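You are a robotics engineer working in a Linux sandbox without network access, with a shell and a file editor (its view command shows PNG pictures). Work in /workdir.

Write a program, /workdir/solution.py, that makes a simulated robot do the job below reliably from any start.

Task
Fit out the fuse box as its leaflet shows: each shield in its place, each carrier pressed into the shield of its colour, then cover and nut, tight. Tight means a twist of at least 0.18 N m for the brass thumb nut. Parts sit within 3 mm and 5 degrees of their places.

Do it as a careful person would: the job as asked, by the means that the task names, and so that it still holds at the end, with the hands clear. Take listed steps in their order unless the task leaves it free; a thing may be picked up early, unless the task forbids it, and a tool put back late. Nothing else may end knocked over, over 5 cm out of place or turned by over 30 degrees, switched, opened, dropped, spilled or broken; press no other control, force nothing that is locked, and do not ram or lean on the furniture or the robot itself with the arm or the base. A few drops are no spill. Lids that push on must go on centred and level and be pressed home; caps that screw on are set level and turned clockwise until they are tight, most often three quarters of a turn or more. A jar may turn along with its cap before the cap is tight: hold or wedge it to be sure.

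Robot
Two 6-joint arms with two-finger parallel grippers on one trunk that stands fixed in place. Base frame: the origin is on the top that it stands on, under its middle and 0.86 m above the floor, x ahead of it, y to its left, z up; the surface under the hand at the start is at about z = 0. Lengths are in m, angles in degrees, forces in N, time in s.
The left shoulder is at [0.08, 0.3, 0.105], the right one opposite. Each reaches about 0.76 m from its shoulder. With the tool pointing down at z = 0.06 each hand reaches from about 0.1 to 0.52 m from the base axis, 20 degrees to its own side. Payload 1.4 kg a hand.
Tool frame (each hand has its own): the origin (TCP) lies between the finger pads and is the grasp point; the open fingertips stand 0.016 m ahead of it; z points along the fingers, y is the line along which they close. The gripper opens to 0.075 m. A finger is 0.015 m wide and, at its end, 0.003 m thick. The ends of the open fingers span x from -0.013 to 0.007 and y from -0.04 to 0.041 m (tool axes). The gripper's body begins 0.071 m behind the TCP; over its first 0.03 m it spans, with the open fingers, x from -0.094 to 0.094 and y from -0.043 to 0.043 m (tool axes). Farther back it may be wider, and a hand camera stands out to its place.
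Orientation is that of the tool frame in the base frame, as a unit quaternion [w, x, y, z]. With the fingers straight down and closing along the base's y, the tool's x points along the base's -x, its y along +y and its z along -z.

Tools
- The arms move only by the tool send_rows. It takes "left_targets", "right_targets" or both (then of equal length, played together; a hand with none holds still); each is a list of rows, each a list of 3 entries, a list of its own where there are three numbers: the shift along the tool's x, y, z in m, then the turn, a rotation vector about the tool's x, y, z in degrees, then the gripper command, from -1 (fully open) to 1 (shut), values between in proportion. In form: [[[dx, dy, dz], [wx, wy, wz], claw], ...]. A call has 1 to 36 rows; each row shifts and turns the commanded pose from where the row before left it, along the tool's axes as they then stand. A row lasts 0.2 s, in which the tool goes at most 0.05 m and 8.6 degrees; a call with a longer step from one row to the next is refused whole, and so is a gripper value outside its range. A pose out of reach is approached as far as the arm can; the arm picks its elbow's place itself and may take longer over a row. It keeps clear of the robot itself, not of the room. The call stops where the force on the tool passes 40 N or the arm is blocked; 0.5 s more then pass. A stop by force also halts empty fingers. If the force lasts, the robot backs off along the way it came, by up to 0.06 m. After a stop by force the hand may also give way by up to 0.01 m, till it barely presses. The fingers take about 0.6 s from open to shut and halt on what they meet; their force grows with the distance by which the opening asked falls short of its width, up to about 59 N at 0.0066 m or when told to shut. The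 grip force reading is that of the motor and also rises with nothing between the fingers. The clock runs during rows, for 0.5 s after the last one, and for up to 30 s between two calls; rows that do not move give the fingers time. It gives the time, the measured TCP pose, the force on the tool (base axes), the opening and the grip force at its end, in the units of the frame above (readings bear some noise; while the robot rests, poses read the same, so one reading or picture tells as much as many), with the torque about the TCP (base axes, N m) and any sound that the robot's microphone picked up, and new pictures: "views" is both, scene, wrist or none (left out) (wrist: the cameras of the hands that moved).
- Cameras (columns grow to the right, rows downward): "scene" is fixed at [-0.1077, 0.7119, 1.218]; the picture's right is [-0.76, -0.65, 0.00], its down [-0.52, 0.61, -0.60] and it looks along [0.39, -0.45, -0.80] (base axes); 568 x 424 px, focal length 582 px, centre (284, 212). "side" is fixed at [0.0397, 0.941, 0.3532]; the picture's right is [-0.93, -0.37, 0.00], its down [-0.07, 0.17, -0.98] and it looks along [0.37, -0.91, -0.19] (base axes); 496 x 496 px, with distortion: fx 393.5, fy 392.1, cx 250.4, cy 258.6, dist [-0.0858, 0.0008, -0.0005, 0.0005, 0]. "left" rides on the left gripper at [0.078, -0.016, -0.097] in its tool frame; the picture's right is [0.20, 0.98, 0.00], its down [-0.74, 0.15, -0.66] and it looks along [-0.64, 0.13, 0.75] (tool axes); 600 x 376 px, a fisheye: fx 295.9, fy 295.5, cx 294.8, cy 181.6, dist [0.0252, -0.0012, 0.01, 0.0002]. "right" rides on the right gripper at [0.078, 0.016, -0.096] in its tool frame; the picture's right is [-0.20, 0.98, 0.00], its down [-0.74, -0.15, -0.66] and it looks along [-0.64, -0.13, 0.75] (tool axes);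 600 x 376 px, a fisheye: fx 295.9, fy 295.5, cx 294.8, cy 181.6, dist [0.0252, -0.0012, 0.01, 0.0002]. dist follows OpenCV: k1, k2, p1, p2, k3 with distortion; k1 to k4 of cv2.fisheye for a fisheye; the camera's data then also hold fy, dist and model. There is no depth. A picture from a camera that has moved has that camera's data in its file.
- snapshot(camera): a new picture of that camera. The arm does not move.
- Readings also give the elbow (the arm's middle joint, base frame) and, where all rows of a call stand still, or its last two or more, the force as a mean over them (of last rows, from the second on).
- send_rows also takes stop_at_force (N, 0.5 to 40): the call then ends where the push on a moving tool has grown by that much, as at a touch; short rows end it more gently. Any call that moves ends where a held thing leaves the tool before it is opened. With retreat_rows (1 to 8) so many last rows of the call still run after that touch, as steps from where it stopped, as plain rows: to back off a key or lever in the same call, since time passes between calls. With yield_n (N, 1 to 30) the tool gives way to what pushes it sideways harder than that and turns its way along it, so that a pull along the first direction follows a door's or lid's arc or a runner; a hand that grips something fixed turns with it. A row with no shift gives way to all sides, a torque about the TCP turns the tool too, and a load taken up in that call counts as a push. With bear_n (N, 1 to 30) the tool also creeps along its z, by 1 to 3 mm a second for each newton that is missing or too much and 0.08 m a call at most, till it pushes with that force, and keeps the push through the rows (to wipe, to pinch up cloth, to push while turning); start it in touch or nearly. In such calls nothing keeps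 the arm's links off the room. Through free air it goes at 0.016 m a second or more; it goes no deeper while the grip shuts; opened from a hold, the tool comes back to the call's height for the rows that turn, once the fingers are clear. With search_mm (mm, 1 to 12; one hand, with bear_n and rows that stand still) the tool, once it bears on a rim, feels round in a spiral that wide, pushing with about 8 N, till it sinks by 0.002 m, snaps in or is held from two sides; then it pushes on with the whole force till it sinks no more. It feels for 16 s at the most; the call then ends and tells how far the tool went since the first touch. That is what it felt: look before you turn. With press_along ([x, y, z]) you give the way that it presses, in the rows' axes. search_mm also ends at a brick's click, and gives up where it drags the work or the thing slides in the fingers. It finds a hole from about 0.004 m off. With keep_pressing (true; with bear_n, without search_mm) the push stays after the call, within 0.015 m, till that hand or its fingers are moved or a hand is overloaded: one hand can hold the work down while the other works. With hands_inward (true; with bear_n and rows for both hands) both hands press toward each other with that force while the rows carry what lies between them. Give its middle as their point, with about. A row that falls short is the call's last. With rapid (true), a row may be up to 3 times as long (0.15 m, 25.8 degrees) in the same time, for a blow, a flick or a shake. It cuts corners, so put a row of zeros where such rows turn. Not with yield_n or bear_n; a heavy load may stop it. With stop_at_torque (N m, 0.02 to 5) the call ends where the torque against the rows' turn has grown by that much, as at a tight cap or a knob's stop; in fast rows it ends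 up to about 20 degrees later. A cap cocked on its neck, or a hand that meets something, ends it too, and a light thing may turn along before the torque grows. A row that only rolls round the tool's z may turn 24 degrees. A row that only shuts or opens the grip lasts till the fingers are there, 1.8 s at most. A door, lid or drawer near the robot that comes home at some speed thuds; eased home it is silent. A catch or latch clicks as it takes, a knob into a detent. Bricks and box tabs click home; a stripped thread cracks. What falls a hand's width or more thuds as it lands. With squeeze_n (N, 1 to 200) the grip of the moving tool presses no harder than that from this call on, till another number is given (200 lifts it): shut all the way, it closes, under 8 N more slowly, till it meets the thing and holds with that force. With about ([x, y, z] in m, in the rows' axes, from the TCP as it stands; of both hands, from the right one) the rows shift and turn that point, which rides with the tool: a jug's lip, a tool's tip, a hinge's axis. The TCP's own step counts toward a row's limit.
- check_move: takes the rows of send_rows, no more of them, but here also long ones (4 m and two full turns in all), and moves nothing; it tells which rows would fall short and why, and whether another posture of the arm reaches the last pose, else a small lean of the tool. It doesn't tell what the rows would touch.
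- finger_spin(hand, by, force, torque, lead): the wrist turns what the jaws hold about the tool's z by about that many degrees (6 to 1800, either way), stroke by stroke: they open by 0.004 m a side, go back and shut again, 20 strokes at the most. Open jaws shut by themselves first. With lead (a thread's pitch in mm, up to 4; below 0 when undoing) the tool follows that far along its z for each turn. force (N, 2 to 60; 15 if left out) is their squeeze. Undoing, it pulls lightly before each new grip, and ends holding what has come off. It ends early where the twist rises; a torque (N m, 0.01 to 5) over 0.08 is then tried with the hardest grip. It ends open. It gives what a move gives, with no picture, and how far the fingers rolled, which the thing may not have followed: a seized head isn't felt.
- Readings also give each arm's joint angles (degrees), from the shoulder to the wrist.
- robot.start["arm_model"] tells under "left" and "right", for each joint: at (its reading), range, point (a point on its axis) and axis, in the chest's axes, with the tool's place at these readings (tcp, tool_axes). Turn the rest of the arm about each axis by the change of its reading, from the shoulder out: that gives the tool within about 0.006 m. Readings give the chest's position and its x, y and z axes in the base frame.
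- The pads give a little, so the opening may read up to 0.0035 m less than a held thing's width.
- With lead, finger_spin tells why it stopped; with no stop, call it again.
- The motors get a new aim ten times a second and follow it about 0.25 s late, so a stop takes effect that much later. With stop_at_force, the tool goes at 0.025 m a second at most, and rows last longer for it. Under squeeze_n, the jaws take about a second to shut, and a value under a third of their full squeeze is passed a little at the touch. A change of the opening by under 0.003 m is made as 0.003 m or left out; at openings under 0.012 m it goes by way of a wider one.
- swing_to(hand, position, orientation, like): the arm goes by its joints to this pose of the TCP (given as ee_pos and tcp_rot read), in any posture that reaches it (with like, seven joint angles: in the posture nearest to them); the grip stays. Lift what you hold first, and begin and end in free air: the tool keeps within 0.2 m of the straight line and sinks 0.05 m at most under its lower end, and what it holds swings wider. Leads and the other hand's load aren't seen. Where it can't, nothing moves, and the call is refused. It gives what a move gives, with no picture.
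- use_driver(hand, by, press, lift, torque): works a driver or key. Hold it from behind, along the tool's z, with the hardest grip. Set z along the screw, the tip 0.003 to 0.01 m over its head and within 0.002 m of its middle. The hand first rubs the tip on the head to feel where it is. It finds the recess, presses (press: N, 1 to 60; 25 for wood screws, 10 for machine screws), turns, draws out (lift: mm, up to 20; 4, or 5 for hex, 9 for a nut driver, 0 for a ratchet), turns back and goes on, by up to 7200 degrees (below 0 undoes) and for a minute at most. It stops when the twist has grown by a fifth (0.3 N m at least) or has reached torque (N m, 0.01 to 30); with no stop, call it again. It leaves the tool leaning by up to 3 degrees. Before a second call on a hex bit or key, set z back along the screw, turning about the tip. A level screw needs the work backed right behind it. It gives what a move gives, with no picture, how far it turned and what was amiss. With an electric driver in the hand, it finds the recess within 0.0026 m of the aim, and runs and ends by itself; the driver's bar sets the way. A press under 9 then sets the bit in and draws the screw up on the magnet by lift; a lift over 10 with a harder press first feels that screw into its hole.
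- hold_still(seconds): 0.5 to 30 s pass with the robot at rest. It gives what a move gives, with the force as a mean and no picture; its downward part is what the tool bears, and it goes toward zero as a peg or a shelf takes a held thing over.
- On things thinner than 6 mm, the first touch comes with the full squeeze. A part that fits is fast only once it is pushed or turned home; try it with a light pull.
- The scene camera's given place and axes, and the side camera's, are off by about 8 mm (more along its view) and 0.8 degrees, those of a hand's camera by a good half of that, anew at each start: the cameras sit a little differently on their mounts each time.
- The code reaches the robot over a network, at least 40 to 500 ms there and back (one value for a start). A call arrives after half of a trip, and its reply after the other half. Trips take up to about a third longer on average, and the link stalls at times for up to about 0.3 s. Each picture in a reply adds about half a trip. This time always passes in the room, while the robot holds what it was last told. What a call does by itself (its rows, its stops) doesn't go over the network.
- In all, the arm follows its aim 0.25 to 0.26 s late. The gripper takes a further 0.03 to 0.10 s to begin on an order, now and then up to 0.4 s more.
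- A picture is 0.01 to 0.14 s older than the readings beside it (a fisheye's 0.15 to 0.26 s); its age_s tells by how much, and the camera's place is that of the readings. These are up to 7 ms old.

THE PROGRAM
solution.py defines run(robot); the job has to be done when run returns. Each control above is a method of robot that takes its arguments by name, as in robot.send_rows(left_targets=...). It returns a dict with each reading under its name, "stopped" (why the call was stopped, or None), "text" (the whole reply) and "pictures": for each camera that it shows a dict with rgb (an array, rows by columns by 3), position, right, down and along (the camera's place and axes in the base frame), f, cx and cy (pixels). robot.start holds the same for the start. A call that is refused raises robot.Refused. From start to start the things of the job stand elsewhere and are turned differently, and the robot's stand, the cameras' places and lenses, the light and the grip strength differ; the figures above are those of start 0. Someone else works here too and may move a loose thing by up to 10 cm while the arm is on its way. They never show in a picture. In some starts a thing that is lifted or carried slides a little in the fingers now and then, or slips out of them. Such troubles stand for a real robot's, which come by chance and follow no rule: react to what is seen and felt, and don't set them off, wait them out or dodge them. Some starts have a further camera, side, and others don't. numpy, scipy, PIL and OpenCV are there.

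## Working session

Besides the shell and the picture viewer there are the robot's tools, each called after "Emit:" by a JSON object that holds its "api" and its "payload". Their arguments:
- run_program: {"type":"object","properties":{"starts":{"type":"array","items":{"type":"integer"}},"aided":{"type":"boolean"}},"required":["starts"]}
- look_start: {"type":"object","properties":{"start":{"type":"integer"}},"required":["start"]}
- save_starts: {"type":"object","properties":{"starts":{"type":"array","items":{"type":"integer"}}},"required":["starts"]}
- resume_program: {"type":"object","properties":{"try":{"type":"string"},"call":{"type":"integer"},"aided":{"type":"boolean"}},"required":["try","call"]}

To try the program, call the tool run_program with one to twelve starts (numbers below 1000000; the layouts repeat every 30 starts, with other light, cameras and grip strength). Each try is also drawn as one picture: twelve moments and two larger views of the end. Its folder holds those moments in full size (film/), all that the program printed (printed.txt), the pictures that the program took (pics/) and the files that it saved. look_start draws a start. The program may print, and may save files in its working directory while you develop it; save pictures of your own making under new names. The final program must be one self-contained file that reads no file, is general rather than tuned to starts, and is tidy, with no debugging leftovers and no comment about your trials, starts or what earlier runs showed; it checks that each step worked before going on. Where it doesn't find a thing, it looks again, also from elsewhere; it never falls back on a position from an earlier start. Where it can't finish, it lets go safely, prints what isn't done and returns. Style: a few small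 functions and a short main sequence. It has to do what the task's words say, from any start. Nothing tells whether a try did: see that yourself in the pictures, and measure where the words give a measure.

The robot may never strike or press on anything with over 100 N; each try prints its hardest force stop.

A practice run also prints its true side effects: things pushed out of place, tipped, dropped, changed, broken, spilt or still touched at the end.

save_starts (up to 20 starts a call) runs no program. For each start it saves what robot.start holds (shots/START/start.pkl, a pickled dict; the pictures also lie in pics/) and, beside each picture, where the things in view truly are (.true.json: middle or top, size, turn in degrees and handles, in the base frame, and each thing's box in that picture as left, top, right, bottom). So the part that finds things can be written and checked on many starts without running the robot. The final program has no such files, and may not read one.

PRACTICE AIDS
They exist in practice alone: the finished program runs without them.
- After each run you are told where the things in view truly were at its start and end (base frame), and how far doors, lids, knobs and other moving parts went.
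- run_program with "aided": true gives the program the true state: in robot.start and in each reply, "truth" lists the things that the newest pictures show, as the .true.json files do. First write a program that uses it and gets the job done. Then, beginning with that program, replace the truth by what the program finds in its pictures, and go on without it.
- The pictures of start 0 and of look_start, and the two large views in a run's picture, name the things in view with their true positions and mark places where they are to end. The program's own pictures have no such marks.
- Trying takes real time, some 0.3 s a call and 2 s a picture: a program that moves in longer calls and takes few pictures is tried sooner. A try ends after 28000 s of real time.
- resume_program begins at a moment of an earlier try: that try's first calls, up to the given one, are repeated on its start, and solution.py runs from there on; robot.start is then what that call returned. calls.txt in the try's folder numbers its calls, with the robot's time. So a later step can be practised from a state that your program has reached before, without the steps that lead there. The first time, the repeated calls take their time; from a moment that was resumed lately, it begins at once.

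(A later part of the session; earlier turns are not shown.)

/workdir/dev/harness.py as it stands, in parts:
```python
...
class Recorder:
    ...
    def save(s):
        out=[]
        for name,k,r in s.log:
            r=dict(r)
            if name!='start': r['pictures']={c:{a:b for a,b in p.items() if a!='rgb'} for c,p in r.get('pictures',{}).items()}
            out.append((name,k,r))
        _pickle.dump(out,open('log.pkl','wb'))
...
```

```bash
cd /workdir; cat > dev/t74.py <<'E'
import numpy as np,glob
# true end places (mm, degrees) as reported: base; shields way 1..6; carriers way 1..6; cover; nut
D={1024:[(311,140,-93),(329,231,-93),(328,199,-92),(326,167,-92),(323,111,-93),(322,79,-93),(320,47,-92),(328,231,-93),(328,199,-93),(326,167,-93),(323,111,-93),(322,79,-93),(320,47,-93),(324,138,-93),(325,139,-106)],
1025:[(304,137,-95),(325,228,-95),(322,195,-95),(319,164,-95),(315,108,-96),(312,76,-95),(310,44,-95),(325,227,-95),(322,196,-95),(319,164,-95),(315,108,-95),(312,76,-95),(309,44,-95),(316,135,-95),(317,136,-108)],
1026:[(256,189,-87),(265,281,-87),(266,250,-87),(269,217,-87),(272,162,-87),(273,129,-87),(275,97,-87),(265,281,-87),(267,249,-87),(269,218,-87),(271,162,-87),(273,130,-87),(275,98,-87),(270,188,-87),(270,190,-99)],
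1027:[(241,193,-92),(259,285,-92),(257,253,-92),(256,221,-92),(254,165,-92),(252,133,-92),(251,101,-92),(258,285,-92),(257,253,-92),(256,221,-92),(254,165,-92),(252,133,-92),(251,101,-92),(255,192,-92),(254,193,-105)],
1028:[(270,192,-81),(269,285,-81),(274,253,-81),(279,222,-81),(288,166,-81),(292,135,-81),(298,103,-81),(269,285,-81),(274,253,-81),(279,221,-81),(287,166,-81),(292,135,-81),(298,103,-81),(284,193,-81),(283,194,-95)],
1029:[(273,140,-82),(273,233,-81),(278,202,-82),(282,170,-82),(290,114,-81),(294,83,-82),(299,51,-82),(273,233,-82),(278,202,-82),(282,170,-82),(290,115,-82),(294,83,-82),(299,51,-82),(286,142,-82),(286,142,-95)],
1031:[(263,163,-92),(279,255,-92),(279,223,-92),(278,191,-92),(276,135,-92),(275,103,-92),(274,71,-92),(279,255,-92),(278,223,-92),(277,191,-92),(276,135,-92),(275,103,-92),(274,71,-92),(276,164,-91),(276,163,-106)],
1032:[(266,188,-88),(276,280,-88),(277,248,-88),(279,216,-88),(281,160,-88),(282,128,-88),(283,96,-88),(277,280,-88),(278,248,-88),(279,216,-88),(281,160,-88),(282,128,-88),(284,96,-88),(279,187,-88),(280,188,-115)],
1034:[(244,144,-96),(268,234,-96),(264,202,-96),(261,170,-96),(255,114,-96),(251,82,-97),(248,51,-96),(268,234,-96),(264,202,-96),(261,170,-96),(255,114,-96),(251,82,-96),(248,51,-96),(257,142,-96),(258,142,-109)]}
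X=[-92,-60,-28,28,60,92]*2+[0,0]
for s,v in D.items():
    v=np.array(v,float);a=np.radians(v[0,2]);R=np.array([[np.cos(a),-np.sin(a)],[np.sin(a),np.cos(a)]])
    e=np.linalg.norm((v[1:,:2]-v[0,:2])@R-np.c_[X,[13.4]*14],axis=1)
    d=glob.glob(f'runs/04[01]_start{s}')[0]
    rows=[l.split() for l in open(d+'/calls.txt') if l[0].isdigit()];t=np.array([float(r[1]) for r in rows]);k=[r[3] for r in rows]
    sw=[i for i in range(len(k)) if k[i]=='swing_to'][-3:]
    print(s,'worst %.1f mm %.0f deg'%(e.max(),abs(v[1:-1,2]-v[0,2]).max()),'nut rel',v[-1,2]-v[0,2],'last two (stopped) strokes, s:',[round(t[i-2]-t[i-3],1) for i in sw[:2]])
E
python dev/t74.py; python - <<'E'
from PIL import Image,ImageDraw
import glob
fs=sorted(glob.glob('/workdir/runs/040_start1031/film/*.png'))[:3]+[sorted(glob.glob(f'/workdir/runs/{r}/film/*.png'))[-1] for r in ('040_start1031','040_start1032','041_start1034')]
W=Image.new('RGB',(500*3,373*2))
for i,f in enumerate(fs):
    im=Image.open(f).convert('RGB').resize((500,373)); ImageDraw.Draw(im).text((4,4),f[-26:],fill=(0,255,0)); W.paste(im,(500*(i%3),373*(i//3)))
W.save('/workdir/dev/ends.png')
E
cmp solution.py dev/sol_040.py && echo "solution.py is the tried file"; grep -nE "open\(|pickle|truth|DEV|imwrite" solution.py | wc -l
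```

```text
1024 worst 1.4 mm 1 deg nut rel -13.0 last two (stopped) strokes, s: [np.float64(7.5), np.float64(1.4)]
1025 worst 1.6 mm 1 deg nut rel -13.0 last two (stopped) strokes, s: [np.float64(7.2), np.float64(1.2)]
1026 worst 1.8 mm 0 deg nut rel -12.0 last two (stopped) strokes, s: [np.float64(6.9), np.float64(1.1)]
1027 worst 1.5 mm 0 deg nut rel -13.0 last two (stopped) strokes, s: [np.float64(7.2), np.float64(1.2)]
1028 worst 1.3 mm 0 deg nut rel -14.0 last two (stopped) strokes, s: [np.float64(7.4), np.float64(1.3)]
1029 worst 0.9 mm 1 deg nut rel -13.0 last two (stopped) strokes, s: [np.float64(7.5), np.float64(1.4)]
1031 worst 1.5 mm 1 deg nut rel -14.0 last two (stopped) strokes, s: [np.float64(7.5), np.float64(1.5)]
1032 worst 1.5 mm 0 deg nut rel -27.0 last two (stopped) strokes, s: [np.float64(7.6), np.float64(2.1)]
1034 worst 1.1 mm 1 deg nut rel -13.0 last two (stopped) strokes, s: [np.float64(7.2), np.float64(1.2)]
solution.py is the tried file
0
```

View /workdir/dev/ends.png

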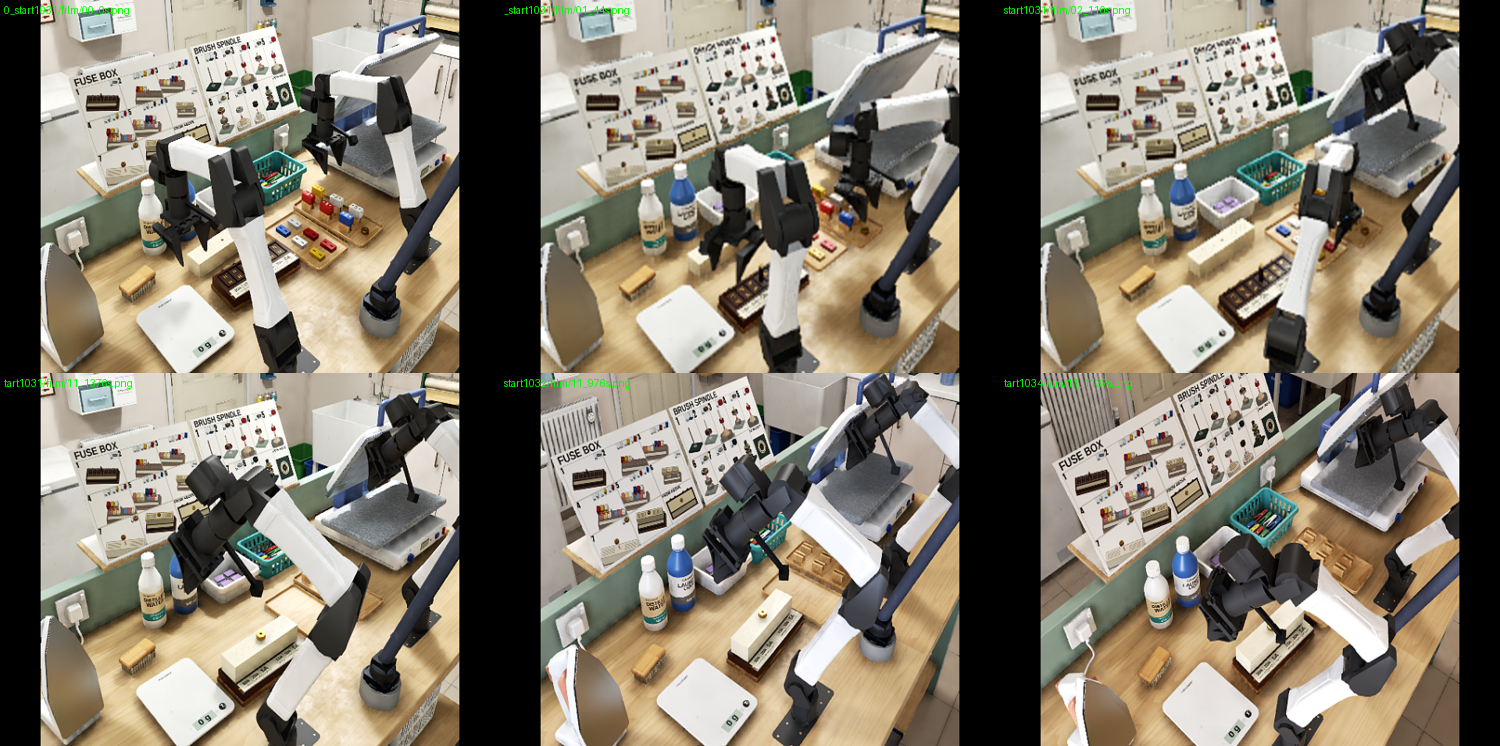

